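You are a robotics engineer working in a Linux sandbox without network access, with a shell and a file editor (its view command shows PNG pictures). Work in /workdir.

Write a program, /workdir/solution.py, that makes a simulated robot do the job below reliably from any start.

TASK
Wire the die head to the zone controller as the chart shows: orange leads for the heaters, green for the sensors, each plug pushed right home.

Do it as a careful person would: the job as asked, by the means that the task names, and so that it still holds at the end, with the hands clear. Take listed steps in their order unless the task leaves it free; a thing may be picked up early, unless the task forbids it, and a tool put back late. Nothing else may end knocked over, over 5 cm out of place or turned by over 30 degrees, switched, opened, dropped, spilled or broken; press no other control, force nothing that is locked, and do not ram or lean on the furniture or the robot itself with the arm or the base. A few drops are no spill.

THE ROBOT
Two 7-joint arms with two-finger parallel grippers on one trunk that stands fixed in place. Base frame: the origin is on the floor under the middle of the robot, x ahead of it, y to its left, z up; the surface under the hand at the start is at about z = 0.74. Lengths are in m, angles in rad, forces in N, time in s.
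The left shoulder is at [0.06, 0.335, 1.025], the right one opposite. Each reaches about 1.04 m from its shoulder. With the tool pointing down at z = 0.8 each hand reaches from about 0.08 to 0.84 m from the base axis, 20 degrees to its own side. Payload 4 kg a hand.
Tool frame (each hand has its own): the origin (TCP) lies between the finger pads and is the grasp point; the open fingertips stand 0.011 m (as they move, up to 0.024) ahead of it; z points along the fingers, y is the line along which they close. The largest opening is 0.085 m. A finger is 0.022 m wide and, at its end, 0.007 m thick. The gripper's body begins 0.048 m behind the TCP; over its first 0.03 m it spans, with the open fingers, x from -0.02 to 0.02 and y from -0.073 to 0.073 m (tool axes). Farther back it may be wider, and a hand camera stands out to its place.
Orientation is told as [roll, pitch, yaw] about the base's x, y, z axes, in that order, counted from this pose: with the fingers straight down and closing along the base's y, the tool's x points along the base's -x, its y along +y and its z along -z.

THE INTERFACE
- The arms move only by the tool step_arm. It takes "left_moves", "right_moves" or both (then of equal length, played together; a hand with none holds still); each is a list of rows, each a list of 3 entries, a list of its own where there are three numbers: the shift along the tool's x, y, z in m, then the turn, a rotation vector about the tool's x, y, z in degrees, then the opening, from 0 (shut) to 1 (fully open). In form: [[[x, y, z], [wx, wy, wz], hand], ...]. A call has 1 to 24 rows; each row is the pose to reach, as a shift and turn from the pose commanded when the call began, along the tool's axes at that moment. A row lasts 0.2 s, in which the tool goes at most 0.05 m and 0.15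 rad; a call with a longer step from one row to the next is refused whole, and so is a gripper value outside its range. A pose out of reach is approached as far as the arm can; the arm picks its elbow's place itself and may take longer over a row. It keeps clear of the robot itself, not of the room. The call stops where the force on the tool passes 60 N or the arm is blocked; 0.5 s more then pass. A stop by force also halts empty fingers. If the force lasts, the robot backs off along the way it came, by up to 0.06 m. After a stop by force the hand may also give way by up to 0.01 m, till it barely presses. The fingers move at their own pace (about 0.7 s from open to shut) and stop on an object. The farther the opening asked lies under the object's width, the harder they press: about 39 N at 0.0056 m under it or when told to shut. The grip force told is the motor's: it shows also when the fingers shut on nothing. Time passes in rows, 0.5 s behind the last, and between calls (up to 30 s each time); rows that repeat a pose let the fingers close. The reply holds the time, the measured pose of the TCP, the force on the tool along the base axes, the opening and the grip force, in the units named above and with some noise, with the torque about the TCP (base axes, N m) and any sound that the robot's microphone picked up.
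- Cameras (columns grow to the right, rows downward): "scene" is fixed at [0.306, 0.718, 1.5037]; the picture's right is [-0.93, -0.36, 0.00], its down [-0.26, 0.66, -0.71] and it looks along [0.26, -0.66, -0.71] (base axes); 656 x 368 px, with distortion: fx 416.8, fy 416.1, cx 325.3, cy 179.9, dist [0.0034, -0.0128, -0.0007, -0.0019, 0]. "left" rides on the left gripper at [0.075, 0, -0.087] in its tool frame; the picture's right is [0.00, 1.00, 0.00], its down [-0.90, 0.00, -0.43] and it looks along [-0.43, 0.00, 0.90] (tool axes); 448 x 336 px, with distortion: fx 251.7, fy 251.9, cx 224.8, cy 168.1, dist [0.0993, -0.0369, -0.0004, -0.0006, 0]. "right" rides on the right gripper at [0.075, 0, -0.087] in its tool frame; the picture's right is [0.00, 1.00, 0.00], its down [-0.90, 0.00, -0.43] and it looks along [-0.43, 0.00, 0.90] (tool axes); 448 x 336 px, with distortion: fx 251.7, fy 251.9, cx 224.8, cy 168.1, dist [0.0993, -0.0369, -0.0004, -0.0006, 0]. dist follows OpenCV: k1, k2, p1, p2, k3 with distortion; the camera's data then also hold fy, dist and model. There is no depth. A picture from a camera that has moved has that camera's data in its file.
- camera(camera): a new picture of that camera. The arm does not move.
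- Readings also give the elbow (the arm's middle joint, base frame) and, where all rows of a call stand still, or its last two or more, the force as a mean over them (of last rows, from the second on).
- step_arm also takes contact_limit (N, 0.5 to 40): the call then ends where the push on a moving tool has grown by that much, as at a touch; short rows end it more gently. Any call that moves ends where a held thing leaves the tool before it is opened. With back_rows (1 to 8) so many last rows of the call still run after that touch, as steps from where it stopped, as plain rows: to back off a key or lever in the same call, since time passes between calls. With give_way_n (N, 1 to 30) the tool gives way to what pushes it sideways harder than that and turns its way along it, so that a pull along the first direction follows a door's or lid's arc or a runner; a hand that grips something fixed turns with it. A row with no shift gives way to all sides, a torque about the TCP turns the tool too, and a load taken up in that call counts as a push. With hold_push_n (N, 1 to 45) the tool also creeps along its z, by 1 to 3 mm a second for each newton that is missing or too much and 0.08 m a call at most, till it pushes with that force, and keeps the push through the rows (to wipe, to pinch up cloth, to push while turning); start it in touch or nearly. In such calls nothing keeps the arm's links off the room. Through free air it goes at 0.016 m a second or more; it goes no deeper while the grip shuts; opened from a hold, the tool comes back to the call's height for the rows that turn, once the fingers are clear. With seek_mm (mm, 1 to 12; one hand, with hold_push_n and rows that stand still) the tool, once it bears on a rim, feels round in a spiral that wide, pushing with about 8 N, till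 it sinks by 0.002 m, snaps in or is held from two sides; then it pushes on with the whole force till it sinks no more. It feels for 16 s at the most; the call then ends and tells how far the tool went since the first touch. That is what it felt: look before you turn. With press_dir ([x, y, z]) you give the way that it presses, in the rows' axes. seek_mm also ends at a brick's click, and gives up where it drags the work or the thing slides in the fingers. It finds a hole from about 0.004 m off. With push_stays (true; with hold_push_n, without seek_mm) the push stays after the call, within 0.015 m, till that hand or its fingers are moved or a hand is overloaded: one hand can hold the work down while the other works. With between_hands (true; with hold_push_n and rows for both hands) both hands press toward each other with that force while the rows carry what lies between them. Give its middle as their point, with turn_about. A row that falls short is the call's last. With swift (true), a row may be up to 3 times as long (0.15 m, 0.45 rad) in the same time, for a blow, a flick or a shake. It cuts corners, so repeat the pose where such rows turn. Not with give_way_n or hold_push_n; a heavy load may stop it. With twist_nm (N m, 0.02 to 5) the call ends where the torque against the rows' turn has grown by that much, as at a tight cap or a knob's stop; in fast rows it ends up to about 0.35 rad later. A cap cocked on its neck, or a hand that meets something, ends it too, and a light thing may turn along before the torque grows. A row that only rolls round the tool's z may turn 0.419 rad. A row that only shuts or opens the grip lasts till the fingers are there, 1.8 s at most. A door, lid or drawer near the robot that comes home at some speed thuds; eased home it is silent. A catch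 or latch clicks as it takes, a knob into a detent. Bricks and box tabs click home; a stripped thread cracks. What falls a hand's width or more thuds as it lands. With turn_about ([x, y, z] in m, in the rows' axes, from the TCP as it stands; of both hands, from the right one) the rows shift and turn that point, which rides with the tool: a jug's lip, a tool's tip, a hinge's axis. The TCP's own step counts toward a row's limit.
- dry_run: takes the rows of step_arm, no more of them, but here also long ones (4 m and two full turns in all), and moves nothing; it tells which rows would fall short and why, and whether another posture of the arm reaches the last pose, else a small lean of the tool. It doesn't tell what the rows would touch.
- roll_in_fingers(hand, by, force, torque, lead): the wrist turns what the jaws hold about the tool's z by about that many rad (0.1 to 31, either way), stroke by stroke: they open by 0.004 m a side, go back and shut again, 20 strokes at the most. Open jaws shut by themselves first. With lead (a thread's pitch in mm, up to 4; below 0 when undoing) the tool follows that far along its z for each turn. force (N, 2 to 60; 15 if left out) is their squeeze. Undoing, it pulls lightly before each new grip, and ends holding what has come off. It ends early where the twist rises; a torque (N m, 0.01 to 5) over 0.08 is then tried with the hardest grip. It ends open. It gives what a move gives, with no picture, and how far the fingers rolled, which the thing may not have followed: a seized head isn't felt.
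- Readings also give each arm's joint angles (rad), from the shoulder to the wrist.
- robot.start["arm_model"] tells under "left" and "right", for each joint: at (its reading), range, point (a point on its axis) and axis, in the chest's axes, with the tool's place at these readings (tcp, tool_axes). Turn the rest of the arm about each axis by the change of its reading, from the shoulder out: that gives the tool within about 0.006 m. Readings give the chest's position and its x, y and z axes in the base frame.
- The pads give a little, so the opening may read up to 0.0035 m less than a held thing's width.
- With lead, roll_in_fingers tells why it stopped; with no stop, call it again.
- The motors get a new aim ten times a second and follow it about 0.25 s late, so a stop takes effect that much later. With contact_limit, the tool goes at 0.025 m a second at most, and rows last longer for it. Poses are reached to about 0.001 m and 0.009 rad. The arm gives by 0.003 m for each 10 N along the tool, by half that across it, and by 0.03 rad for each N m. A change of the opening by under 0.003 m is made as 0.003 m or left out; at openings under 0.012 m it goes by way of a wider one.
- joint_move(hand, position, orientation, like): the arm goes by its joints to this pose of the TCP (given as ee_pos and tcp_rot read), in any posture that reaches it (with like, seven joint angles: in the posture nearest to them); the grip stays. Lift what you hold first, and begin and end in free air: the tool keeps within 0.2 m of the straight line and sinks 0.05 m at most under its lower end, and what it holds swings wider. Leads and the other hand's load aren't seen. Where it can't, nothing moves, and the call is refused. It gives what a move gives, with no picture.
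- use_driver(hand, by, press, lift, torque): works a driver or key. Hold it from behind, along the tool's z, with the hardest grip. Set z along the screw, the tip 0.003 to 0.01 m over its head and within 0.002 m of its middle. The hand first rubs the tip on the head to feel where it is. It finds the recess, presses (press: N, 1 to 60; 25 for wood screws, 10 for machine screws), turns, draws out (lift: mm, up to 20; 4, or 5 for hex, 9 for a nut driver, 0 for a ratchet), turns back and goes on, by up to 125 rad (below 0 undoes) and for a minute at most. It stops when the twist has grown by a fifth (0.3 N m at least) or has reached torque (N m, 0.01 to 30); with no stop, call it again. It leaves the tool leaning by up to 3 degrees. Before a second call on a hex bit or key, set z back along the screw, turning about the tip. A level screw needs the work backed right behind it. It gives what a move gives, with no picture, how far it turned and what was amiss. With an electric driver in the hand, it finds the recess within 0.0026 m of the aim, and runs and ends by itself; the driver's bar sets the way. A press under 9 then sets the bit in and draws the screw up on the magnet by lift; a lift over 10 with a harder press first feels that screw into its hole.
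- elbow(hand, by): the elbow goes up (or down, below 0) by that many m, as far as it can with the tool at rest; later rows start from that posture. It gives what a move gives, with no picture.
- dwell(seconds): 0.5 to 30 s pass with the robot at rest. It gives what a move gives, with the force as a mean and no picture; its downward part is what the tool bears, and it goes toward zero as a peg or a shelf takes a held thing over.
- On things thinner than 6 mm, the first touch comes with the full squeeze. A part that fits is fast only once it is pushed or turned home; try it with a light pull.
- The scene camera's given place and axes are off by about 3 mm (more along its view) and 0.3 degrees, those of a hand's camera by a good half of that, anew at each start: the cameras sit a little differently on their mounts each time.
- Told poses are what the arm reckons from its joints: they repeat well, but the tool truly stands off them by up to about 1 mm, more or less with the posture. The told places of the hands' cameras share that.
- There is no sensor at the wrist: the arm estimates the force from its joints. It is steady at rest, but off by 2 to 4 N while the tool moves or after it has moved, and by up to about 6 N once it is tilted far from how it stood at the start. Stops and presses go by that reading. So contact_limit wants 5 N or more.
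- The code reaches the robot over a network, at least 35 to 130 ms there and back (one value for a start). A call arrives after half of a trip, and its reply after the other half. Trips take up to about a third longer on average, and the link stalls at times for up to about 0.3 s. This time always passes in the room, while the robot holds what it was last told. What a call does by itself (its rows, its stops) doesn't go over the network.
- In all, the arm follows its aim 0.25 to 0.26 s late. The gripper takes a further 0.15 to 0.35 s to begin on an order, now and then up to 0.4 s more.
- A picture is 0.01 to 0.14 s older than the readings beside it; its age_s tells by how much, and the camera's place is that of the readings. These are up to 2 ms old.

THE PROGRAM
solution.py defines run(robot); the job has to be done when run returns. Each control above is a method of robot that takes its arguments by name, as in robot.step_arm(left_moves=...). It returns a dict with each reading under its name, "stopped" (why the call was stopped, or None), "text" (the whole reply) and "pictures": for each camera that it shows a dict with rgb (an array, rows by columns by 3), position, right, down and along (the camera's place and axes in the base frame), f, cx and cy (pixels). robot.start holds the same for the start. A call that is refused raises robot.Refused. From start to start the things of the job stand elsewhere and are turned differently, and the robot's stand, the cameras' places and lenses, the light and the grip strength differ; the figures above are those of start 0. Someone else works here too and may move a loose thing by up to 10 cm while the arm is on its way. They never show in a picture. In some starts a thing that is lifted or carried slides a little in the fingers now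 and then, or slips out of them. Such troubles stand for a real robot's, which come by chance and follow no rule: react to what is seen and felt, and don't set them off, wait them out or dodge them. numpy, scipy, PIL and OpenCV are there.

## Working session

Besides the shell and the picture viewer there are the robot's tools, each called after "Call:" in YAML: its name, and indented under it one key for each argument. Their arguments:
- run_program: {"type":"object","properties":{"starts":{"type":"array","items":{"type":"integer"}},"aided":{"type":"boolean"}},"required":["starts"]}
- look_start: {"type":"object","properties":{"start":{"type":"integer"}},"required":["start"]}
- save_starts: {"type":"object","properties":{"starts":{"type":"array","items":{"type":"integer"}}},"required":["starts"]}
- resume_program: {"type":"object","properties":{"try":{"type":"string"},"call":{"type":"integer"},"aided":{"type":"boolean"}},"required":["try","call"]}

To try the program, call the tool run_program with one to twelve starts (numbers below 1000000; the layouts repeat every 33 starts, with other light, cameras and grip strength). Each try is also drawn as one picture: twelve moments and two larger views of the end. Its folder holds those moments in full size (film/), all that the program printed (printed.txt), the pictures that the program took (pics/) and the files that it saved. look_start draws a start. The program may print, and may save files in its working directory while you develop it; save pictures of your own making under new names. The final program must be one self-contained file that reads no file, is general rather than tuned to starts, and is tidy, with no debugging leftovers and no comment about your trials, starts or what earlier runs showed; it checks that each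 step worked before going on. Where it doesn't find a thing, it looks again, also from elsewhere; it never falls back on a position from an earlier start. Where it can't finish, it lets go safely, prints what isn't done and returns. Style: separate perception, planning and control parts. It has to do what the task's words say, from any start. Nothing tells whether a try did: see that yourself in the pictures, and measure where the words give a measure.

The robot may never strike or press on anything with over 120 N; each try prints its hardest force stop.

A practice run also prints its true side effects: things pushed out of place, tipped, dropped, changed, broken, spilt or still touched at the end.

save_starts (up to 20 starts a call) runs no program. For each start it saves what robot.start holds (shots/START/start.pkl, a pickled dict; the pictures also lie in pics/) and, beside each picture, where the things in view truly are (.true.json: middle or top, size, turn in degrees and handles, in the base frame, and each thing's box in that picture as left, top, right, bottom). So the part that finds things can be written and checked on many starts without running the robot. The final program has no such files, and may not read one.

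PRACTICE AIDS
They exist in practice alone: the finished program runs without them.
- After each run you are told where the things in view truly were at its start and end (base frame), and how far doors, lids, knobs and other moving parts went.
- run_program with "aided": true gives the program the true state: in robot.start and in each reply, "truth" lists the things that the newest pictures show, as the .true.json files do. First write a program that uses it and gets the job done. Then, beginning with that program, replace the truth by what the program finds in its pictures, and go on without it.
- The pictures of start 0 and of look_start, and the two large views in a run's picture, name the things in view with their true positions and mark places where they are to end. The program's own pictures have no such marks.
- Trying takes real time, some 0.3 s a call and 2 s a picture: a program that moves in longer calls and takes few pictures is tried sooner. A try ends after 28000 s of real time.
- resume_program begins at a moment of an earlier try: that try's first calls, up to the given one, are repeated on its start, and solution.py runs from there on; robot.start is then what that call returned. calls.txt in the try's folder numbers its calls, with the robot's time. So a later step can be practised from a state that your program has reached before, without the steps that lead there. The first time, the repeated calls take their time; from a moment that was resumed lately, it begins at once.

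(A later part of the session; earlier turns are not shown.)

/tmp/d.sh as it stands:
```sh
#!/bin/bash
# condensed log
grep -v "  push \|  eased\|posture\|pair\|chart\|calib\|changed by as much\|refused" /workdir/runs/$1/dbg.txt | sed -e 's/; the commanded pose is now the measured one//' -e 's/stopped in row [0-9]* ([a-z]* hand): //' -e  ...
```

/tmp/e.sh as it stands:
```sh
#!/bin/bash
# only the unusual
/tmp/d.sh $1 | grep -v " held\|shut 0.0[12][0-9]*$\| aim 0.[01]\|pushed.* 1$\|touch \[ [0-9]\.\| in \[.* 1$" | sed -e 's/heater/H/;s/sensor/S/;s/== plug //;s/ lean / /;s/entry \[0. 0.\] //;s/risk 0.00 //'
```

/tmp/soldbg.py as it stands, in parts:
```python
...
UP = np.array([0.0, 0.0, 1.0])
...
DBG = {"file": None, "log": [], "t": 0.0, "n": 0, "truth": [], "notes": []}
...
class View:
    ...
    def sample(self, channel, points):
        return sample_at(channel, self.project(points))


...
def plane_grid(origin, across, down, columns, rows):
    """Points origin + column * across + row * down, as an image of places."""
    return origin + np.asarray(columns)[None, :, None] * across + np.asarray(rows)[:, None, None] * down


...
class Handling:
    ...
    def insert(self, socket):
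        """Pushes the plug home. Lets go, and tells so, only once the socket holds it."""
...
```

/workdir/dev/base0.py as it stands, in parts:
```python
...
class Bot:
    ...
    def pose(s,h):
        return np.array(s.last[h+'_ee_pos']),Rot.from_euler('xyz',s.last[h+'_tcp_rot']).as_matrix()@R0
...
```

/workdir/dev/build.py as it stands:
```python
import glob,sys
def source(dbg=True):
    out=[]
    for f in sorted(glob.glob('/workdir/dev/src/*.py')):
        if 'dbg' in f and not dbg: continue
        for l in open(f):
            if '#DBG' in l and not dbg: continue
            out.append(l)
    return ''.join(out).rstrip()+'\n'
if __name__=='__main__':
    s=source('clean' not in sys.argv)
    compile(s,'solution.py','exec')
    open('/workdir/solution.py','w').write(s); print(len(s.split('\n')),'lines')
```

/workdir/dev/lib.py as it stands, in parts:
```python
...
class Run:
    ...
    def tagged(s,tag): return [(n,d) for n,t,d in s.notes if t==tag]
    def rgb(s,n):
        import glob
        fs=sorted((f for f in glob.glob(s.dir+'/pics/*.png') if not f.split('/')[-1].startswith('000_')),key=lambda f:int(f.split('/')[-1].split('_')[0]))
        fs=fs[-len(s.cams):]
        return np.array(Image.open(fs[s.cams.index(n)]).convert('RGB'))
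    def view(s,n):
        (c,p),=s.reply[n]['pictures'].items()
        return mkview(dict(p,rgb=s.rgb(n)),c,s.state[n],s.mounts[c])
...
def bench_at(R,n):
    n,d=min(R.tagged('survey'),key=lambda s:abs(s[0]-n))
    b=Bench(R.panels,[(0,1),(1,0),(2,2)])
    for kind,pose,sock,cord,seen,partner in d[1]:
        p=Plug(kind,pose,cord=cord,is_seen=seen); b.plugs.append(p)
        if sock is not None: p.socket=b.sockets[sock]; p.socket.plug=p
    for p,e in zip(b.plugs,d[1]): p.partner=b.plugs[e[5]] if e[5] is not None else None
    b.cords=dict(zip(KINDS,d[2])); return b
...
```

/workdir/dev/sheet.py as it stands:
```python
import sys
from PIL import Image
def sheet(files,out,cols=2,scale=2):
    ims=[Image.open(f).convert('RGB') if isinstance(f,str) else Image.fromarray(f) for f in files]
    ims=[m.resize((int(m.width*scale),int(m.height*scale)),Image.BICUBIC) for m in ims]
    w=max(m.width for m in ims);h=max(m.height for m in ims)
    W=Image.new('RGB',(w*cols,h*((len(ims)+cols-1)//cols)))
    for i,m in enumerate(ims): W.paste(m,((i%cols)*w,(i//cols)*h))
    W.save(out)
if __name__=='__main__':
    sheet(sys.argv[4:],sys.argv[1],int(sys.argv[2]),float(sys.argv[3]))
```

Call:
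run_program:
  starts: [20,21,22,23,24,25,26,27,28,29,30,31]
  aided: false

```text
start 20: the program ran to its end; ended at 1116 s after 707 calls; force stops 0; side effects: none; picture: runs/023_start20/film.png
truly, at the start (base frame, m): orange heater lead middle [0.588, 0.518, 0.743]; orange heater plug middle [0.738, 0.486, 0.749], turned -118.0 degrees; orange heater plug middle [0.697, 0.41, 0.749], turned -118.0 degrees; green sensor lead middle [0.436, 0.201, 0.743]; green sensor plug middle [0.558, 0.297, 0.747], turned -70.0 degrees; green sensor plug middle [0.588, 0.217, 0.747], turned -74.0 degrees; orange heater lead middle [0.453, 0.116, 0.744]; orange heater plug middle [0.596, 0.15, 0.749], turned -89.0 degrees; orange heater plug middle [0.604, 0.08, 0.749], turned -97.0 degrees; green sensor lead middle [0.372, -0.013, 0.742]; green sensor plug middle [0.517, 0.038, 0.747], turned -87.0 degrees; green sensor plug middle [0.522, -0.048, 0.747], turned -87.0 degrees; orange heater lead middle [0.433, -0.18, 0.744]; orange heater plug middle [0.576, -0.121, 0.749], turned -81.0 degrees; orange heater plug middle [0.582, -0.206, 0.749], turned -94.0 degrees; green sensor lead middle [0.492, -0.267, 0.743]
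truly, at the end (base frame, m): orange heater lead middle [0.515, 0.118, 0.763]; orange heater plug middle [0.652, 0.233, 0.79], turned -90.0 degrees; orange heater plug middle [0.652, 0.005, 0.79], turned -90.0 degrees; green sensor lead middle [0.556, 0.072, 0.769]; green sensor plug middle [0.652, 0.279, 0.79], turned -90.0 degrees; green sensor plug middle [0.652, -0.133, 0.79], turned -90.0 degrees; orange heater lead middle [0.559, 0.117, 0.764]; orange heater plug middle [0.652, 0.325, 0.79], turned -90.0 degrees; orange heater plug middle [0.652, -0.087, 0.79], turned -90.0 degrees; green sensor lead middle [0.517, 0.071, 0.758]; green sensor plug middle [0.653, 0.187, 0.79], turned -90.0 degrees; green sensor plug middle [0.652, -0.041, 0.79], turned -90.0 degrees; orange heater lead middle [0.53, -0.02, 0.761]; orange heater plug middle [0.652, 0.141, 0.79], turned -90.0 degrees; orange heater plug middle [0.652, -0.179, 0.79], turned -90.0 degrees; green sensor lead middle [0.541, -0.065, 0.776]
fails 3 shifts 5 extra pushes 1
All plugs are home.

start 21: the program ran to its end; ended at 1042 s after 651 calls; force stops 0; side effects: none; picture: runs/023_start21/film.png
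truly, at the start (base frame, m): orange heater lead middle [0.417, 0.347, 0.743]; orange heater plug middle [0.55, 0.422, 0.749], turned -77.0 degrees; orange heater plug middle [0.57, 0.338, 0.749], turned -77.0 degrees; green sensor lead middle [0.401, 0.162, 0.743]; green sensor plug middle [0.534, 0.239, 0.747], turned -76.0 degrees; green sensor plug middle [0.555, 0.155, 0.747], turned -76.0 degrees; orange heater lead middle [0.402, 0.055, 0.743]; orange heater plug middle [0.545, 0.11, 0.749], turned -86.0 degrees; orange heater plug middle [0.552, 0.024, 0.749], turned -86.0 degrees; green sensor lead middle [0.39, -0.061, 0.743]; green sensor plug middle [0.529, -0.024, 0.747], turned -96.0 degrees; green sensor plug middle [0.545, -0.109, 0.747], turned -92.0 degrees; orange heater lead middle [0.314, -0.103, 0.743]; orange heater plug middle [0.471, -0.077, 0.749], turned -97.0 degrees; orange heater plug middle [0.45, -0.156, 0.749], turned -97.0 degrees; green sensor lead middle [0.29, -0.328, 0.741]
truly, at the end (base frame, m): orange heater lead middle [0.51, 0.068, 0.777]; orange heater plug middle [0.602, -0.137, 0.79], turned -90.0 degrees; orange heater plug middle [0.602, 0.275, 0.79], turned -90.0 degrees; green sensor lead middle [0.504, 0.023, 0.772]; green sensor plug middle [0.602, 0.229, 0.79], turned -89.0 degrees; green sensor plug middle [0.602, -0.183, 0.79], turned -90.0 degrees; orange heater lead middle [0.466, 0.072, 0.759]; orange heater plug middle [0.602, 0.183, 0.79], turned -90.0 degrees; orange heater plug middle [0.602, -0.045, 0.79], turned -91.0 degrees; green sensor lead middle [0.467, 0.026, 0.758]; green sensor plug middle [0.602, 0.137, 0.79], turned -90.0 degrees; green sensor plug middle [0.602, -0.091, 0.79], turned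 -90.0 degrees; orange heater lead middle [0.481, -0.07, 0.761]; orange heater plug middle [0.602, 0.091, 0.789], turned -89.0 degrees; orange heater plug middle [0.602, -0.229, 0.79], turned -90.0 degrees; green sensor lead middle [0.479, -0.115, 0.763]
fails 0 shifts 5 extra pushes 0
All plugs are home.

start 22: the program ran to its end; ended at 905 s after 592 calls; force stops 0; side effects: none; picture: runs/023_start22/film.png
truly, at the start (base frame, m): orange heater lead middle [0.453, 0.336, 0.743]; orange heater plug middle [0.564, 0.442, 0.749], turned -62.0 degrees; orange heater plug middle [0.603, 0.365, 0.749], turned -62.0 degrees; green sensor lead middle [0.364, 0.197, 0.743]; green sensor plug middle [0.508, 0.239, 0.747], turned -82.0 degrees; green sensor plug middle [0.515, 0.173, 0.747], turned -94.0 degrees; orange heater lead middle [0.406, 0.091, 0.743]; orange heater plug middle [0.557, 0.113, 0.749], turned -98.0 degrees; orange heater plug middle [0.545, 0.027, 0.749], turned -98.0 degrees; green sensor lead middle [0.381, -0.032, 0.743]; green sensor plug middle [0.534, -0.028, 0.747], turned -105.0 degrees; green sensor plug middle [0.512, -0.111, 0.747], turned -105.0 degrees; orange heater lead middle [0.424, -0.218, 0.743]; orange heater plug middle [0.571, -0.177, 0.749], turned -91.0 degrees; orange heater plug middle [0.57, -0.264, 0.749], turned -91.0 degrees; green sensor lead middle [0.382, -0.398, 0.743]
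truly, at the end (base frame, m): orange heater lead middle [0.512, 0.067, 0.778]; orange heater plug middle [0.602, -0.137, 0.79], turned -90.0 degrees; orange heater plug middle [0.602, 0.275, 0.79], turned -90.0 degrees; green sensor lead middle [0.506, 0.024, 0.767]; green sensor plug middle [0.602, 0.229, 0.79], turned -90.0 degrees; green sensor plug middle [0.602, -0.183, 0.79], turned -90.0 degrees; orange heater lead middle [0.502, 0.07, 0.763]; orange heater plug middle [0.602, 0.183, 0.79], turned -90.0 degrees; orange heater plug middle [0.602, -0.045, 0.79], turned -90.0 degrees; green sensor lead middle [0.468, 0.017, 0.758]; green sensor plug middle [0.603, 0.137, 0.79], turned -90.0 degrees; green sensor plug middle [0.602, -0.091, 0.79], turned -90.0 degrees; orange heater lead middle [0.481, -0.069, 0.759]; orange heater plug middle [0.602, 0.091, 0.79], turned -90.0 degrees; orange heater plug middle [0.602, -0.229, 0.79], turned -90.0 degrees; green sensor lead middle [0.479, -0.115, 0.763]
fails 0 shifts 3 extra pushes 0
All plugs are home.

start 23: the program ran to its end; ended at 1010 s after 618 calls; force stops 0; side effects: none; picture: runs/023_start23/film.png
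truly, at the start (base frame, m): orange heater lead middle [0.441, 0.361, 0.743]; orange heater plug middle [0.544, 0.475, 0.749], turned -59.0 degrees; orange heater plug middle [0.589, 0.401, 0.749], turned -59.0 degrees; green sensor lead middle [0.418, 0.168, 0.743]; green sensor plug middle [0.567, 0.208, 0.747], turned -92.0 degrees; green sensor plug middle [0.565, 0.123, 0.747], turned -92.0 degrees; orange heater lead middle [0.355, 0.123, 0.743]; orange heater plug middle [0.501, 0.169, 0.749], turned -89.0 degrees; orange heater plug middle [0.503, 0.083, 0.749], turned -89.0 degrees; green sensor lead middle [0.358, -0.007, 0.743]; green sensor plug middle [0.508, 0.018, 0.747], turned -100.0 degrees; green sensor plug middle [0.5, -0.066, 0.747], turned -101.0 degrees; orange heater lead middle [0.42, -0.04, 0.744]; orange heater plug middle [0.565, -0.085, 0.749], turned -121.0 degrees; orange heater plug middle [0.52, -0.158, 0.749], turned -120.0 degrees; green sensor lead middle [0.275, -0.193, 0.74]
truly, at the end (base frame, m): orange heater lead middle [0.509, 0.119, 0.78]; orange heater plug middle [0.602, -0.087, 0.79], turned -90.0 degrees; orange heater plug middle [0.602, 0.325, 0.79], turned -90.0 degrees; green sensor lead middle [0.466, 0.071, 0.762]; green sensor plug middle [0.602, 0.187, 0.79], turned -90.0 degrees; green sensor plug middle [0.602, -0.041, 0.79], turned -90.0 degrees; orange heater lead middle [0.467, 0.12, 0.757]; orange heater plug middle [0.602, 0.233, 0.79], turned -90.0 degrees; orange heater plug middle [0.602, 0.005, 0.79], turned -90.0 degrees; green sensor lead middle [0.509, 0.068, 0.769]; green sensor plug middle [0.602, 0.279, 0.79], turned -90.0 degrees; green sensor plug middle [0.602, -0.133, 0.79],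 turned -90.0 degrees; orange heater lead middle [0.484, -0.014, 0.761]; orange heater plug middle [0.602, 0.141, 0.79], turned -90.0 degrees; orange heater plug middle [0.602, -0.179, 0.79], turned -90.0 degrees; green sensor lead middle [0.479, -0.065, 0.764]
fails 0 shifts 4 extra pushes 0
All plugs are home.

start 24: the program ran to its end; ended at 1256 s after 782 calls; force stops 0; side effects: none; picture: runs/023_start24/film.png
truly, at the start (base frame, m): orange heater lead middle [0.397, 0.359, 0.743]; orange heater plug middle [0.546, 0.394, 0.749], turned -93.0 degrees; orange heater plug middle [0.541, 0.307, 0.749], turned -93.0 degrees; green sensor lead middle [0.384, 0.208, 0.744]; green sensor plug middle [0.532, 0.252, 0.747], turned -89.0 degrees; green sensor plug middle [0.531, 0.166, 0.747], turned -91.0 degrees; orange heater lead middle [0.415, 0.105, 0.744]; orange heater plug middle [0.565, 0.116, 0.749], turned -103.0 degrees; orange heater plug middle [0.551, 0.031, 0.749], turned -101.0 degrees; green sensor lead middle [0.341, 0.004, 0.743]; green sensor plug middle [0.482, 0.066, 0.747], turned -82.0 degrees; green sensor plug middle [0.494, -0.019, 0.747], turned -82.0 degrees; orange heater lead middle [0.34, -0.23, 0.743]; orange heater plug middle [0.48, -0.168, 0.749], turned -82.0 degrees; orange heater plug middle [0.492, -0.253, 0.749], turned -83.0 degrees; green sensor lead middle [0.515, -0.309, 0.743]
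truly, at the end (base frame, m): orange heater lead middle [0.513, 0.064, 0.772]; orange heater plug middle [0.602, -0.137, 0.79], turned -90.0 degrees; orange heater plug middle [0.602, 0.275, 0.79], turned -90.0 degrees; green sensor lead middle [0.521, -0.014, 0.774]; green sensor plug middle [0.602, 0.137, 0.79], turned -90.0 degrees; green sensor plug middle [0.602, -0.091, 0.79], turned -91.0 degrees; orange heater lead middle [0.517, 0.051, 0.767]; orange heater plug middle [0.602, -0.045, 0.79], turned -90.0 degrees; orange heater plug middle [0.602, 0.183, 0.79], turned -90.0 degrees; green sensor lead middle [0.517, 0.023, 0.768]; green sensor plug middle [0.603, 0.229, 0.79], turned -90.0 degrees; green sensor plug middle [0.602, -0.183, 0.79], turned -91.0 degrees; orange heater lead middle [0.479, -0.063, 0.762]; orange heater plug middle [0.602, 0.091, 0.79], turned -90.0 degrees; orange heater plug middle [0.602, -0.229, 0.79], turned -90.0 degrees; green sensor lead middle [0.479, -0.111, 0.766]
fails 0 shifts 8 extra pushes 2
All plugs are home.

start 25: the program ran to its end; ended at 1135 s after 712 calls; force stops 0; side effects: none; picture: runs/023_start25/film.png
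truly, at the start (base frame, m): orange heater lead middle [0.515, 0.471, 0.743]; orange heater plug middle [0.644, 0.553, 0.749], turned -74.0 degrees; orange heater plug middle [0.668, 0.47, 0.749], turned -74.0 degrees; green sensor lead middle [0.472, 0.297, 0.743]; green sensor plug middle [0.62, 0.339, 0.747], turned -90.0 degrees; green sensor plug middle [0.62, 0.253, 0.747], turned -90.0 degrees; orange heater lead middle [0.423, 0.135, 0.743]; orange heater plug middle [0.55, 0.221, 0.749], turned -68.0 degrees; orange heater plug middle [0.575, 0.14, 0.749], turned -77.0 degrees; green sensor lead middle [0.406, 0.007, 0.744]; green sensor plug middle [0.546, 0.076, 0.747], turned -81.0 degrees; green sensor plug middle [0.558, -0.009, 0.747], turned -84.0 degrees; orange heater lead middle [0.464, -0.057, 0.743]; orange heater plug middle [0.617, -0.068, 0.749], turned -110.0 degrees; orange heater plug middle [0.587, -0.149, 0.749], turned -111.0 degrees; green sensor lead middle [0.449, -0.299, 0.743]
truly, at the end (base frame, m): orange heater lead middle [0.56, 0.168, 0.777]; orange heater plug middle [0.652, -0.037, 0.79], turned -90.0 degrees; orange heater plug middle [0.652, 0.375, 0.79], turned -90.0 degrees; green sensor lead middle [0.555, 0.122, 0.772]; green sensor plug middle [0.652, 0.329, 0.79], turned -90.0 degrees; green sensor plug middle [0.652, -0.083, 0.79], turned -90.0 degrees; orange heater lead middle [0.517, 0.166, 0.757]; orange heater plug middle [0.652, 0.283, 0.789], turned -90.0 degrees; orange heater plug middle [0.652, 0.055, 0.79], turned -90.0 degrees; green sensor lead middle [0.517, 0.127, 0.76]; green sensor plug middle [0.653, 0.237, 0.79], turned -90.0 degrees; green sensor plug middle [0.652, 0.009, 0.79], turned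 -90.0 degrees; orange heater lead middle [0.529, 0.031, 0.762]; orange heater plug middle [0.652, 0.191, 0.79], turned -90.0 degrees; orange heater plug middle [0.652, -0.129, 0.79], turned -90.0 degrees; green sensor lead middle [0.529, -0.015, 0.763]
fails 0 shifts 8 extra pushes 0
All plugs are home.

start 26: the program ran to its end; ended at 985 s after 662 calls; force stops 0; side effects: none; picture: runs/023_start26/film.png
truly, at the start (base frame, m): orange heater lead middle [0.443, 0.318, 0.743]; orange heater plug middle [0.595, 0.337, 0.749], turned -99.0 degrees; orange heater plug middle [0.582, 0.252, 0.749], turned -99.0 degrees; green sensor lead middle [0.484, 0.173, 0.743]; green sensor plug middle [0.637, 0.19, 0.747], turned -100.0 degrees; green sensor plug middle [0.622, 0.105, 0.747], turned -100.0 degrees; orange heater lead middle [0.515, 0.021, 0.743]; orange heater plug middle [0.665, 0.056, 0.749], turned -93.0 degrees; orange heater plug middle [0.66, -0.03, 0.749], turned -93.0 degrees; green sensor lead middle [0.465, -0.136, 0.743]; green sensor plug middle [0.605, -0.072, 0.747], turned -82.0 degrees; green sensor plug middle [0.618, -0.157, 0.747], turned -82.0 degrees; orange heater lead middle [0.521, -0.286, 0.743]; orange heater plug middle [0.659, -0.217, 0.749], turned -80.0 degrees; orange heater plug middle [0.674, -0.303, 0.749], turned -80.0 degrees; green sensor lead middle [0.422, -0.396, 0.742]
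truly, at the end (base frame, m): orange heater lead middle [0.565, 0.018, 0.763]; orange heater plug middle [0.702, 0.133, 0.79], turned -90.0 degrees; orange heater plug middle [0.702, -0.095, 0.79], turned -90.0 degrees; green sensor lead middle [0.606, -0.028, 0.769]; green sensor plug middle [0.702, 0.179, 0.79], turned -90.0 degrees; green sensor plug middle [0.702, -0.233, 0.79], turned -90.0 degrees; orange heater lead middle [0.606, 0.016, 0.766]; orange heater plug middle [0.702, 0.225, 0.79], turned -90.0 degrees; orange heater plug middle [0.702, -0.187, 0.79], turned -90.0 degrees; green sensor lead middle [0.574, -0.01, 0.758]; green sensor plug middle [0.702, 0.087, 0.79], turned -90.0 degrees; green sensor plug middle [0.702, -0.141, 0.79], turned -90.0 degrees; orange heater lead middle [0.579, -0.119, 0.761]; orange heater plug middle [0.702, 0.041, 0.79], turned -90.0 degrees; orange heater plug middle [0.702, -0.279, 0.79], turned -90.0 degrees; green sensor lead middle [0.579, -0.165, 0.763]
fails 1 shifts 3 extra pushes 2
All plugs are home.

start 27: the program ran to its end; ended at 1118 s after 703 calls; force stops 0; side effects: none; picture: runs/023_start27/film.png
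truly, at the start (base frame, m): orange heater lead middle [0.451, 0.455, 0.743]; orange heater plug middle [0.604, 0.436, 0.749], turned -113.0 degrees; orange heater plug middle [0.569, 0.357, 0.749], turned -113.0 degrees; green sensor lead middle [0.51, 0.264, 0.743]; green sensor plug middle [0.658, 0.307, 0.747], turned -90.0 degrees; green sensor plug middle [0.658, 0.221, 0.747], turned -90.0 degrees; orange heater lead middle [0.5, 0.141, 0.743]; orange heater plug middle [0.648, 0.181, 0.749], turned -95.0 degrees; orange heater plug middle [0.641, 0.094, 0.749], turned -95.0 degrees; green sensor lead middle [0.43, 0.016, 0.743]; green sensor plug middle [0.554, 0.108, 0.747], turned -70.0 degrees; green sensor plug middle [0.584, 0.027, 0.747], turned -70.0 degrees; orange heater lead middle [0.502, -0.124, 0.743]; orange heater plug middle [0.652, -0.096, 0.749], turned -101.0 degrees; orange heater plug middle [0.635, -0.182, 0.749], turned -101.0 degrees; green sensor lead middle [0.413, -0.217, 0.742]
truly, at the end (base frame, m): orange heater lead middle [0.61, 0.118, 0.777]; orange heater plug middle [0.702, -0.087, 0.79], turned -90.0 degrees; orange heater plug middle [0.702, 0.325, 0.79], turned -90.0 degrees; green sensor lead middle [0.605, 0.072, 0.772]; green sensor plug middle [0.702, 0.279, 0.79], turned -90.0 degrees; green sensor plug middle [0.702, -0.133, 0.79], turned -90.0 degrees; orange heater lead middle [0.568, 0.102, 0.76]; orange heater plug middle [0.702, 0.233, 0.79], turned -90.0 degrees; orange heater plug middle [0.702, 0.005, 0.79], turned -90.0 degrees; green sensor lead middle [0.568, 0.067, 0.758]; green sensor plug middle [0.703, 0.187, 0.79], turned -90.0 degrees; green sensor plug middle [0.702, -0.041, 0.79],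 turned -90.0 degrees; orange heater lead middle [0.582, -0.027, 0.761]; orange heater plug middle [0.702, 0.141, 0.79], turned -90.0 degrees; orange heater plug middle [0.702, -0.179, 0.79], turned -90.0 degrees; green sensor lead middle [0.579, -0.066, 0.763]
fails 0 shifts 6 extra pushes 2
All plugs are home.

start 28: the program ran to its end; ended at 904 s after 579 calls; force stops 0; side effects: none; picture: runs/023_start28/film.png
truly, at the start (base frame, m): orange heater lead middle [0.404, 0.338, 0.743]; orange heater plug middle [0.525, 0.432, 0.749], turned -68.0 degrees; orange heater plug middle [0.557, 0.352, 0.749], turned -69.0 degrees; green sensor lead middle [0.367, 0.304, 0.744]; green sensor plug middle [0.519, 0.295, 0.747], turned -106.0 degrees; green sensor plug middle [0.494, 0.214, 0.747], turned -109.0 degrees; orange heater lead middle [0.367, 0.092, 0.743]; orange heater plug middle [0.502, 0.135, 0.749], turned -76.0 degrees; orange heater plug middle [0.523, 0.051, 0.749], turned -76.0 degrees; green sensor lead middle [0.326, -0.062, 0.743]; green sensor plug middle [0.45, 0.029, 0.747], turned -70.0 degrees; green sensor plug middle [0.48, -0.051, 0.747], turned -70.0 degrees; orange heater lead middle [0.327, -0.219, 0.743]; orange heater plug middle [0.447, -0.126, 0.749], turned -67.0 degrees; orange heater plug middle [0.481, -0.205, 0.749], turned -71.0 degrees; green sensor lead middle [0.41, -0.26, 0.743]
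truly, at the end (base frame, m): orange heater lead middle [0.508, 0.119, 0.777]; orange heater plug middle [0.602, -0.087, 0.79], turned -90.0 degrees; orange heater plug middle [0.602, 0.325, 0.79], turned -90.0 degrees; green sensor lead middle [0.505, 0.073, 0.772]; green sensor plug middle [0.602, 0.279, 0.79], turned -90.0 degrees; green sensor plug middle [0.602, -0.133, 0.79], turned -90.0 degrees; orange heater lead middle [0.469, 0.135, 0.759]; orange heater plug middle [0.602, 0.233, 0.79], turned -90.0 degrees; green sensor lead middle [0.467, 0.074, 0.759]; green sensor plug middle [0.602, 0.187, 0.79], turned -90.0 degrees; green sensor plug middle [0.602, -0.041, 0.79], turned -90.0 degrees; orange heater lead middle [0.503, -0.008, 0.766]; orange heater plug middle [0.602, 0.141, 0.79], turned -90.0 degrees; orange heater plug middle [0.602, -0.179, 0.79], turned -91.0 degrees; green sensor lead middle [0.501, -0.076, 0.771]; green sensor plug middle [0.602, 0.095, 0.79], turned -90.0 degrees
fails 0 shifts 3 extra pushes 0
All plugs are home.

start 29: the program ran to its end; ended at 1022 s after 635 calls; force stops 0; side effects: none; picture: runs/023_start29/film.png
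truly, at the start (base frame, m): orange heater lead middle [0.623, 0.557, 0.743]; orange heater plug middle [0.776, 0.549, 0.749], turned -110.0 degrees; orange heater plug middle [0.747, 0.467, 0.749], turned -110.0 degrees; green sensor lead middle [0.515, 0.302, 0.743]; green sensor plug middle [0.659, 0.356, 0.747], turned -86.0 degrees; green sensor plug middle [0.666, 0.27, 0.747], turned -86.0 degrees; orange heater lead middle [0.443, 0.276, 0.743]; orange heater plug middle [0.596, 0.285, 0.749], turned -103.0 degrees; orange heater plug middle [0.577, 0.202, 0.749], turned -103.0 degrees; green sensor lead middle [0.476, 0.001, 0.743]; green sensor plug middle [0.618, 0.062, 0.747], turned -83.0 degrees; green sensor plug middle [0.628, -0.024, 0.747], turned -83.0 degrees; orange heater lead middle [0.524, -0.121, 0.743]; orange heater plug middle [0.669, -0.095, 0.749], turned -90.0 degrees; orange heater plug middle [0.669, -0.183, 0.749], turned -90.0 degrees; green sensor lead middle [0.434, -0.221, 0.743]
truly, at the end (base frame, m): orange heater lead middle [0.58, 0.176, 0.775]; orange heater plug middle [0.702, 0.055, 0.79], turned -90.0 degrees; orange heater plug middle [0.702, 0.283, 0.79], turned -90.0 degrees; green sensor lead middle [0.566, 0.122, 0.761]; green sensor plug middle [0.703, 0.237, 0.79], turned -90.0 degrees; green sensor plug middle [0.702, 0.009, 0.79], turned -90.0 degrees; orange heater lead middle [0.617, 0.17, 0.778]; orange heater plug middle [0.702, 0.375, 0.79], turned 90.0 degrees; orange heater plug middle [0.702, -0.037, 0.79], turned 90.0 degrees; green sensor lead middle [0.581, -0.014, 0.76]; green sensor plug middle [0.702, 0.145, 0.79], turned -90.0 degrees; green sensor plug middle [0.702, -0.175, 0.79],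 turned -90.0 degrees; orange heater lead middle [0.58, 0.034, 0.76]; orange heater plug middle [0.702, 0.191, 0.79], turned -90.0 degrees; orange heater plug middle [0.702, -0.129, 0.79], turned -90.0 degrees; green sensor lead middle [0.611, 0.124, 0.773]
fails 0 shifts 3 extra pushes 2
All plugs are home.

start 30: the program ran to its end; ended at 1109 s after 734 calls; force stops 0; side effects: none; picture: runs/023_start30/film.png
truly, at the start (base frame, m): orange heater lead middle [0.553, 0.396, 0.743]; orange heater plug middle [0.686, 0.472, 0.749], turned -77.0 degrees; orange heater plug middle [0.706, 0.388, 0.749], turned -77.0 degrees; green sensor lead middle [0.482, 0.256, 0.743]; green sensor plug middle [0.628, 0.305, 0.747], turned -87.0 degrees; green sensor plug middle [0.631, 0.223, 0.747], turned -91.0 degrees; orange heater lead middle [0.509, 0.176, 0.743]; orange heater plug middle [0.662, 0.166, 0.749], turned -105.0 degrees; orange heater plug middle [0.631, 0.083, 0.749], turned -112.0 degrees; green sensor lead middle [0.469, -0.016, 0.743]; green sensor plug middle [0.618, 0.018, 0.747], turned -93.0 degrees; green sensor plug middle [0.614, -0.067, 0.747], turned -93.0 degrees; orange heater lead middle [0.476, -0.202, 0.743]; orange heater plug middle [0.608, -0.124, 0.749], turned -76.0 degrees; orange heater plug middle [0.629, -0.208, 0.749], turned -76.0 degrees; green sensor lead middle [0.481, -0.346, 0.743]
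truly, at the end (base frame, m): orange heater lead middle [0.578, 0.13, 0.782]; orange heater plug middle [0.702, 0.005, 0.79], turned -90.0 degrees; orange heater plug middle [0.702, 0.233, 0.79], turned -90.0 degrees; green sensor lead middle [0.61, 0.076, 0.766]; green sensor plug middle [0.702, 0.279, 0.79], turned -90.0 degrees; green sensor plug middle [0.702, -0.133, 0.79], turned -90.0 degrees; orange heater lead middle [0.606, 0.116, 0.767]; orange heater plug middle [0.702, 0.325, 0.79], turned -90.0 degrees; orange heater plug middle [0.702, -0.087, 0.79], turned -90.0 degrees; green sensor lead middle [0.585, 0.1, 0.759]; green sensor plug middle [0.702, 0.187, 0.79], turned -90.0 degrees; green sensor plug middle [0.702, -0.041, 0.79], turned -90.0 degrees; orange heater lead middle [0.579, -0.019, 0.762]; orange heater plug middle [0.702, 0.141, 0.79], turned -90.0 degrees; orange heater plug middle [0.702, -0.179, 0.79], turned -90.0 degrees; green sensor lead middle [0.592, -0.066, 0.776]
fails 0 shifts 6 extra pushes 3
All plugs are home.

start 31: the program ran to its end; ended at 1027 s after 631 calls; force stops 0; side effects: none; picture: runs/023_start31/film.png
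truly, at the start (base frame, m): orange heater lead middle [0.472, 0.331, 0.743]; orange heater plug middle [0.616, 0.383, 0.749], turned -87.0 degrees; orange heater plug middle [0.621, 0.297, 0.749], turned -87.0 degrees; green sensor lead middle [0.494, 0.218, 0.743]; green sensor plug middle [0.642, 0.256, 0.747], turned -91.0 degrees; green sensor plug middle [0.641, 0.17, 0.747], turned -91.0 degrees; orange heater lead middle [0.505, 0.106, 0.743]; orange heater plug middle [0.659, 0.113, 0.749], turned -104.0 degrees; orange heater plug middle [0.637, 0.029, 0.749], turned -104.0 degrees; green sensor lead middle [0.44, -0.14, 0.743]; green sensor plug middle [0.535, -0.017, 0.747], turned -54.0 degrees; green sensor plug middle [0.584, -0.088, 0.747], turned -57.0 degrees; orange heater lead middle [0.5, -0.164, 0.743]; orange heater plug middle [0.66, -0.135, 0.749], turned -96.0 degrees; orange heater plug middle [0.632, -0.222, 0.749], turned -89.0 degrees; green sensor lead middle [0.524, -0.408, 0.743]
truly, at the end (base frame, m): orange heater lead middle [0.565, 0.067, 0.763]; orange heater plug middle [0.702, 0.183, 0.79], turned -90.0 degrees; orange heater plug middle [0.702, -0.045, 0.79], turned -90.0 degrees; green sensor lead middle [0.606, 0.023, 0.768]; green sensor plug middle [0.703, 0.229, 0.79], turned -90.0 degrees; green sensor plug middle [0.702, -0.183, 0.79], turned -90.0 degrees; orange heater lead middle [0.61, 0.072, 0.769]; orange heater plug middle [0.702, 0.275, 0.79], turned -90.0 degrees; orange heater plug middle [0.702, -0.137, 0.79], turned -90.0 degrees; green sensor lead middle [0.574, 0.018, 0.758]; green sensor plug middle [0.703, 0.137, 0.79], turned -90.0 degrees; green sensor plug middle [0.702, -0.091, 0.79],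 turned -90.0 degrees; orange heater lead middle [0.595, -0.08, 0.764]; orange heater plug middle [0.702, 0.091, 0.79], turned -90.0 degrees; orange heater plug middle [0.702, -0.229, 0.79], turned -90.0 degrees; green sensor lead middle [0.579, -0.113, 0.764]
fails 0 shifts 5 extra pushes 0
All plugs are home.
```

```bash
cd /workdir; cat /tmp/fin.py; python3 /tmp/fin.py '023*'; cat /tmp/ins.py; ls runs/023_start29 runs/023_start29/film
```

```text
import sys; sys.path.insert(0,'/workdir/dev')
from lib import *
import glob
for a in sys.argv[1:]:
  for d in sorted(glob.glob('/workdir/runs/'+a)):
    R=Run(d.split('/')[-1]); out=[]
    for k in range(12):
        S=R.panels[k//6].socket(k%6); last=None
        for n in R.cams[::-1]:
            T=[t for t in R.truth(n) if t['name'].endswith('plug') and np.linalg.norm(S.to_local(t['centre'])-(-0.015,0,0))<0.015]
            if T: last=T[0]; break
        out.append('%d,%d/%d'%(round(last['centre'][0]*1000),round(last['centre'][1]*1000),last['yaw']+90) if last else '-')
    print(d[-11:],' '.join(out))
023_start20 - - - - - - - - - - - -
023_start21 - - - - - - - - - - - -
023_start22 - - - - - - - - - - - -
023_start23 - - - - - - - - - - - -
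023_start24 - - - - - - - - - - - -
023_start25 - - - - - - - - - - - -
023_start26 - - - - - - - - - - - -
023_start27 - - - - - - - - - - - -
023_start28 - - - - - - - - - - - -
023_start29 - - - - - - - - - - - -
023_start30 - - - - - - - - - - - -
023_start31 - - - - - - - - - - - -
import sys; sys.path.insert(0,'/workdir/dev')
from lib import *
import soldbg; soldbg.DBG['file']='off'
R=Run(sys.argv[1]); n=R.tagged('inspect')[-1][0]; b=bench_at(R,n); ims=[]
for c,S in zip([c for c in R.cams if c<=n][-2:],(b.sockets[:6],b.sockets[6:])):
    v=R.view(c); im=cv2.resize(v.rgb.astype(np.uint8),None,fx=4,fy=4,interpolation=cv2.INTER_CUBIC)
    ys=[]
    for s in S:
        v.cover(socket_plate(s.pose)); patch=PlugPatch(v,s.kind,s.plug_pose().position)
        st=fit_plug([patch],s.plug_pose(),x=0.003); ak=fit_plug([patch],st,x=0.003,y=0.002,yaw=0.1)
        print((s.plug_pose().to_local(ak.position)*1000).round(1),round(np.degrees(ak.yaw-s.pose.yaw),1),round(patch.outline_misfit(st),3),round(patch.outline_misfit(ak),3))
        h=cv2.convexHull((((v.project(s.plug_pose().to_base(plug_body(s.kind)))+0.5)*4-0.5)*8).astype(np.int32)); cv2.polylines(im,[h],True,(255,255,0),1,cv2.LINE_AA,3); ys.append(h[:,0,1].mean()/8)
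    y=int(np.mean(ys)); ims.append(im[y-170:y+200])
Image.fromarray(np.vstack(ims)).save('v/a.png')
runs/023_start29:
calls.txt
dbg.txt
film
film.png
log.pkl
pics
printed.txt
solution.py

runs/023_start29/film:
00_0s.png
01_50s.png
02_77s.png
03_121s.png
04_172s.png
05_241s.png
06_308s.png
07_427s.png
08_595s.png
09_783s.png
10_874s.png
11_1022s.png
```

View /workdir/runs/023_start29/film.png

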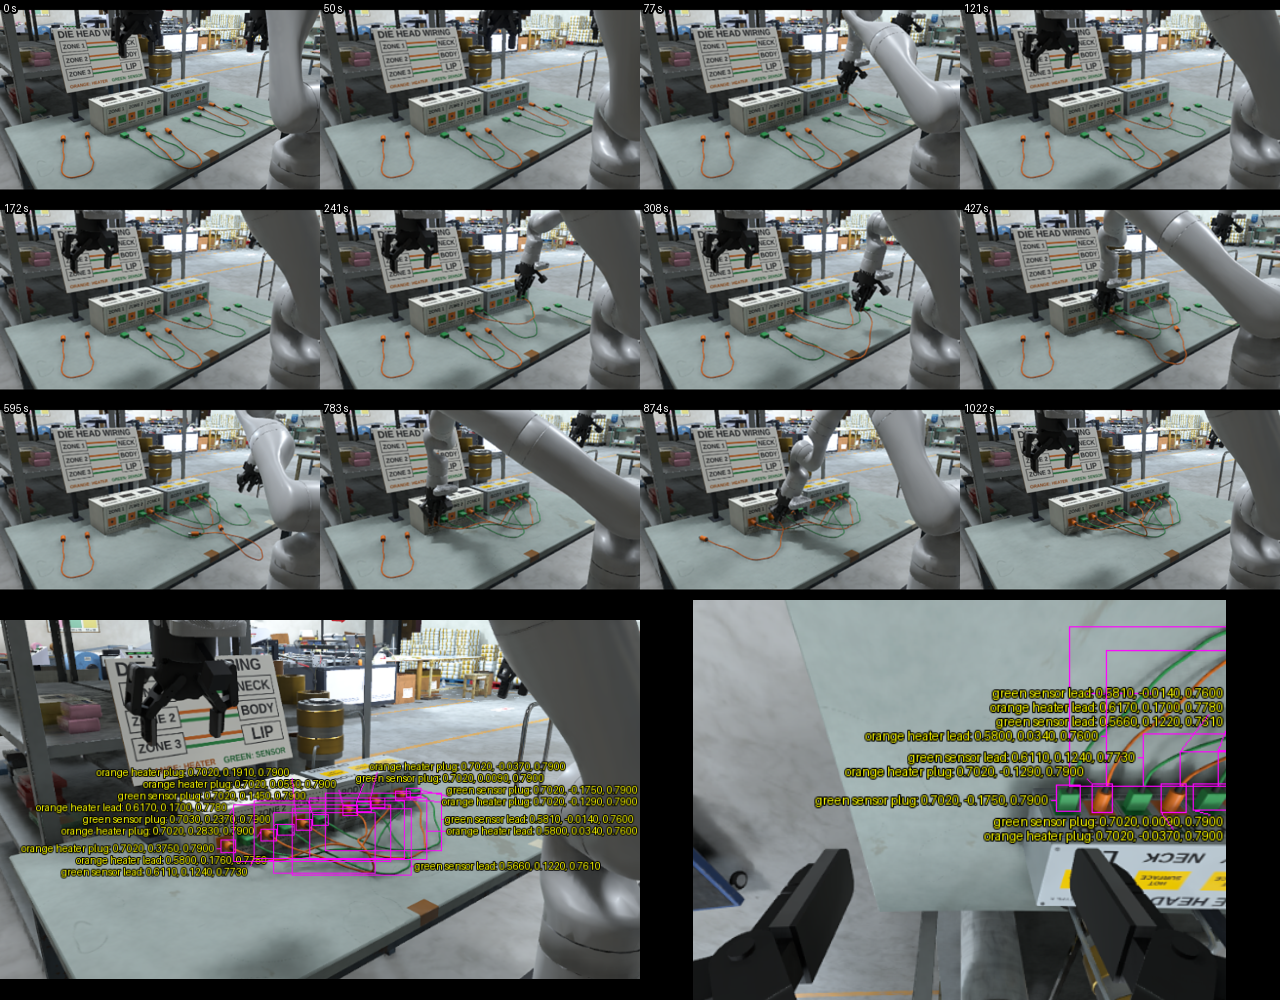

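```bash
cd /workdir; cat > /tmp/ends.py <<'E'
# ends.py GLOB : the last look down on the sockets of each try, rectified, with the home outlines
import sys,glob; sys.path.insert(0,'/workdir/dev')
from lib import *
import soldbg; soldbg.DBG['file']='off'
rows=[]
for d in sorted(glob.glob('/workdir/runs/'+sys.argv[1])):
    R=Run(d.split('/')[-1]); n=R.tagged('inspect')[-1][0]; b=bench_at(R,n); ims=[]
    for c,P,S in zip([c for c in R.cams if c<=n][-2:],R.panels,(b.sockets[:6],b.sockets[6:])):
        v=R.view(c); st=0.00045
        g=plane_grid(P.pose.position+0.007*UP,-P.pose.axes[:,1],-P.pose.axes[:,0],np.arange(-0.145,0.145,st),np.arange(-0.006,0.045,st))
        im=np.dstack([v.sample(v.rgb[...,k],g) for k in range(3)]); im=np.clip(im*150/np.percentile(im,70),0,255).astype(np.uint8)
        ims.append(im)
    im=np.ascontiguousarray(np.hstack(ims)); cv2.putText(im,d.split('start')[-1],(3,105),0,.6,(255,0,0),2); rows.append(im)
    print(d[-8:],[l.split('inspect')[1].strip() for l in open(d+'/dbg.txt') if 'inspect' in l][-2:])
Image.fromarray(np.vstack(rows)).save('/workdir/v/a.png')
E
python3 /tmp/ends.py '023*'
```

```text
_start20 ['[[-0.1, 0.4, 0.3, -0.0, 0.1, -0.0], [0.1, 0.8, 0.3, -0.2, 0.4, 0.3]]', '[[0.6, 0.5, 0.4, 0.5, 0.8, 0.0], [0.7, 0.1, -0.4, -0.6, -0.0, 0.0]]']
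_start21 ['[[-0.1, 0.3, 0.3, 0.1, 1.1, 0.2], [-0.1, 0.5, 0.0, -0.2, 0.5, -0.5]]', '[[1.1, 0.6, 0.7, 0.8, 1.3, 0.7], [0.3, -0.6, -1.2, -1.2, -0.7, -1.0]]']
_start22 ['[[-0.0, 0.5, -0.1, 0.1, 0.3, -0.1], [-0.4, 0.3, 0.0, -0.3, 0.5, -0.0]]', '[[0.1, 0.0, 0.2, -0.1, 0.5, -0.0], [0.7, 0.2, -0.2, -0.0, 0.1, -0.3]]']
_start23 ['[[-0.2, 0.5, -0.1, 0.2, -0.2, -0.2], [-0.5, 0.3, -0.3, -0.2, 0.3, -1.1]]', '[[0.0, -0.1, 0.1, 0.1, 0.0, 0.0], [0.7, 0.4, -0.4, -0.2, 0.2, -0.1]]']
_start24 ['[[-0.4, -0.0, -0.0, -0.0, -0.0, -0.4], [-0.4, 0.4, -0.1, -0.5, 0.1, -0.5]]', '[[0.1, -0.1, 0.5, -0.1, 0.5, -0.2], [1.3, 1.3, 0.1, 0.3, -0.0, -0.1]]']
_start25 ['[[-1.4, -0.5, -0.0, -0.1, -0.1, -0.1], [-1.4, -0.9, -1.6, -1.4, -1.7, -2.2]]', '[[0.2, 0.2, 0.3, -0.3, 0.3, -0.1], [0.8, 0.6, -0.4, -0.3, -0.1, 0.0]]']
_start26 ['[[-0.5, 0.2, 0.0, 0.5, 0.0, -0.2], [-0.3, 0.5, 0.0, -0.4, -0.2, -0.9]]', '[[0.4, 0.3, 0.4, -0.1, 0.5, -0.1], [1.1, 0.3, 0.1, -0.1, 0.0, -0.0]]']
_start27 ['[[-0.5, 0.2, 0.0, 0.0, 0.1, 0.4], [-0.2, 0.4, 0.2, -0.2, 0.1, -0.7]]', '[[1.8, 1.5, 1.5, 1.4, 1.9, 1.3], [-0.3, -0.9, -1.2, -0.9, -0.8, -1.0]]']
_start28 ['[[-0.1, 0.6, 0.4, 0.2, 0.5, 0.2], [-0.6, 0.5, -0.3, -0.8, -0.0, -0.7]]', '[[0.3, 0.3, 0.6, -0.0, 0.5, 0.2], [1.2, 0.8, 0.1, 0.0, 0.4, -0.0]]']
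_start29 ['[[-0.4, 0.3, -0.1, 0.0, -0.1, -0.0], [-0.3, 0.3, -0.0, -0.0, 0.1, -1.1]]', '[[0.7, 0.4, 0.7, 0.3, 0.7, 0.4], [0.1, -0.3, -0.8, -0.5, -0.2, -0.5]]']
_start30 ['[[-0.2, 0.3, 0.0, 0.4, 0.6, 0.4], [-0.5, 0.2, 0.0, -0.1, 0.4, -0.1]]', '[[0.8, 0.3, 0.5, -0.1, 0.7, -0.1], [0.6, 0.6, 0.0, 0.1, 0.0, 0.2]]']
_start31 ['[[0.1, 0.6, 0.2, 0.5, 0.8, 0.1], [-0.8, -0.0, -0.2, -0.4, -0.6, -1.0]]', '[[0.5, 0.4, 0.5, 0.7, 0.9, 0.5], [0.2, 0.1, -0.7, -0.5, -0.2, -0.3]]']
```

View /workdir/v/a.png

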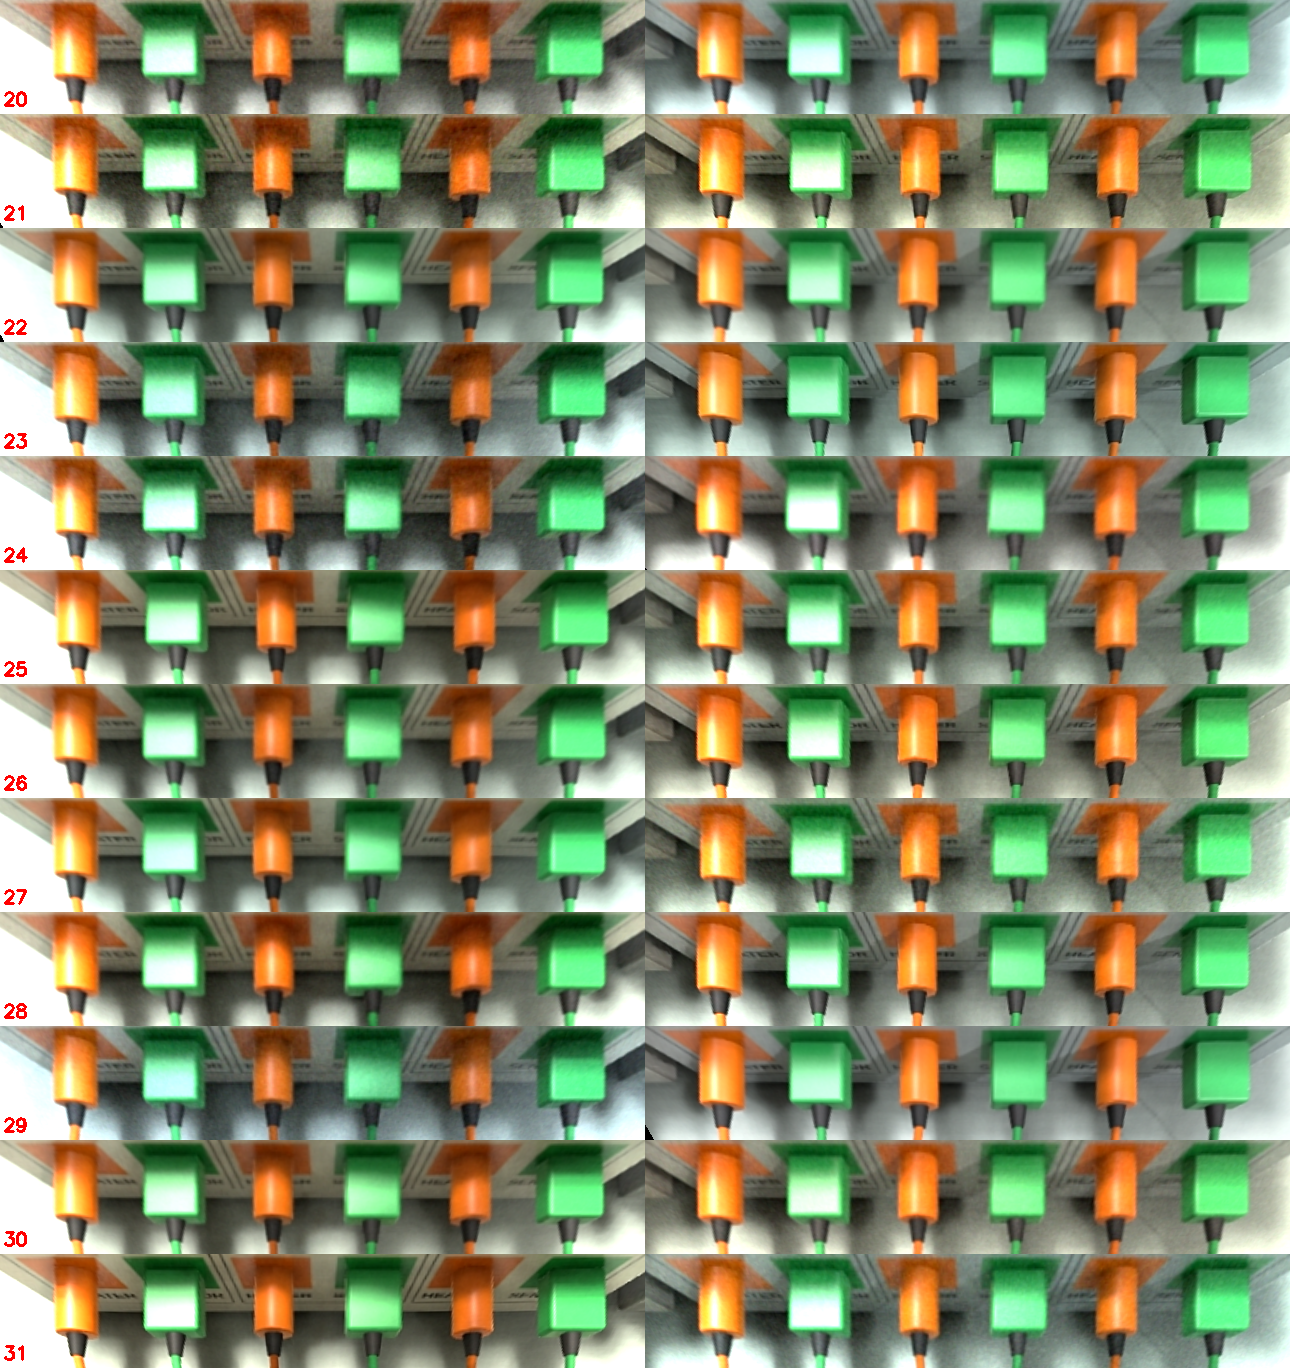

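```bash
cd /workdir; grep -c "thud" runs/023*/dbg.txt | sed 's/runs.023_start//;s/.dbg.txt//' | tr '\n' ' '; echo; for k in FAILED TUG CLING SEEK WIGGLE THUMB EXTRA EMPTY ROLL ROOM "dry " "out of reach" refused; do echo "$k: $(cat runs/023*/dbg.txt | grep -c "$k")"; done; /tmp/e.sh 023_start20 | grep -v "inspect\|contact" | cut -c1-130
```

```text
20:0 21:0 22:0 23:0 24:0 25:0 26:0 27:0 28:0 29:0 30:0 31:0 
FAILED: 4
TUG: 3
CLING: 1
SEEK: 18
WIGGLE: 13
THUMB: 12
EXTRA: 0
EMPTY: 0
ROLL: 3
ROOM: 0
dry : 2
out of reach: 0
refused: 6
#30 2 H [-0.068 0.101] 2 -> [-0.153 0.3 ] left 12 cost 2.66
#57 10 S [-0.144 -0.098] 5 -> 7 left 12 cost 0.49
#98 9 S [-0.149 -0.011] 3 -> 3 left 12 cost -7.05
#116 touch [10.3 -0.1 -0.1] [-3. 1. -2.]
#137 0 H [-0.082 -0.256] -3 -> 10 right 12 cost 0.52
#178 1 H [-0.088 -0.171] 8 -> 4 left 12 cost -7.00
#181 FAILED
#191 1 H [-0.088 -0.171] 7 -> [-0.199 -0.182] right 3 CORD cost -5.78
#199 shut 0.003
#215 1 H [-0.158 -0.174] 5 -> 4 left 12 cost -6.82
#253 6 S [-0.108 0.247] 21 -> 1 left 12 cost 0.77
#270 touch [12.5 -0.3 -0.1] [-1. 1. -1.]
#271 SEEK 5 [ 5.7 -0. 0.3] 0
#291 8 S [-0.078 0.166] 17 -> 9 right 22 entry [ 0. 25.] risk 0.23 cost -6.44
#331 2 H [-0.144 0.303] 33 -> 0 left 12 cost 0.91
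#370 4 H [-0.06 0.032] -25 -> [-0.264 0.144] right 3 CORD cost -4.04
#373 FAILED
#383 4 H [-0.06 0.032] -24 -> [-0.141 -0.006] left 3 entry [20. 0.] CORD risk 0.10 cost -3.74
#392 shut 0.003
#409 moved 4 [-0.11 0.028 ] [-0.09 0.01] 2 0.05 
#409 4 H [-0.098 0.012] 2 -> 8 right 12 entry [20. 0.] risk 0.10 cost -6.62
#452 11 S [-0.023 -0.349] -30 -> 11 left 33 cost 0.93
#455 FAILED
#465 3 H [0.032 0.361] -27 -> 6 left 33 risk 0.02 cost 1.21
#488 pushed [ 2.9 0. -1.6] [-19. 2. 2.] 0
#495 WIGGLE 21.0 [ 0.3 0. -0.3] [-20. 2. 2.]
#498 pushed [ 0.8 -0.1 -0.5] [-22. 2. 1.] 0
#501 in [ 3.5 0.2 -1.9] 0
#505 THUMB H socket 1 of the die head 5.0 [-0.7 -0.4 -0.2] 0.0111
#510 WIGGLE 21.0 [ 5.5 -0.5 -1.6] [-20. 2. 3.]
#514 WIGGLE 27.0 [ 5.5 -0.1 -2.2] [-25. 1. 2.]
#533 moved 5 [0.07 0.43] [0.02 0.36] 58 0.04 
#533 5 H [0.027 0.361] 58 -> [-0.11 0.36] left 12 cost -5.26
#561 5 H [-0.109 0.363] 67 -> 2 left 12 cost -6.87
#599 11 S [-0.023 -0.349] -29 -> [-0.121 -0.296] right 3 CORD cost 2.13
#607 shut 0.003
#623 11 S [-0.084 -0.316] -29 -> 11 right 12 cost 0.76
#661 7 S [-0.065 -0.425] -29 -> 5 right 12 cost -6.88
#680 touch [10.8 0.1 -0.3] [-2. -2. -0.]
```

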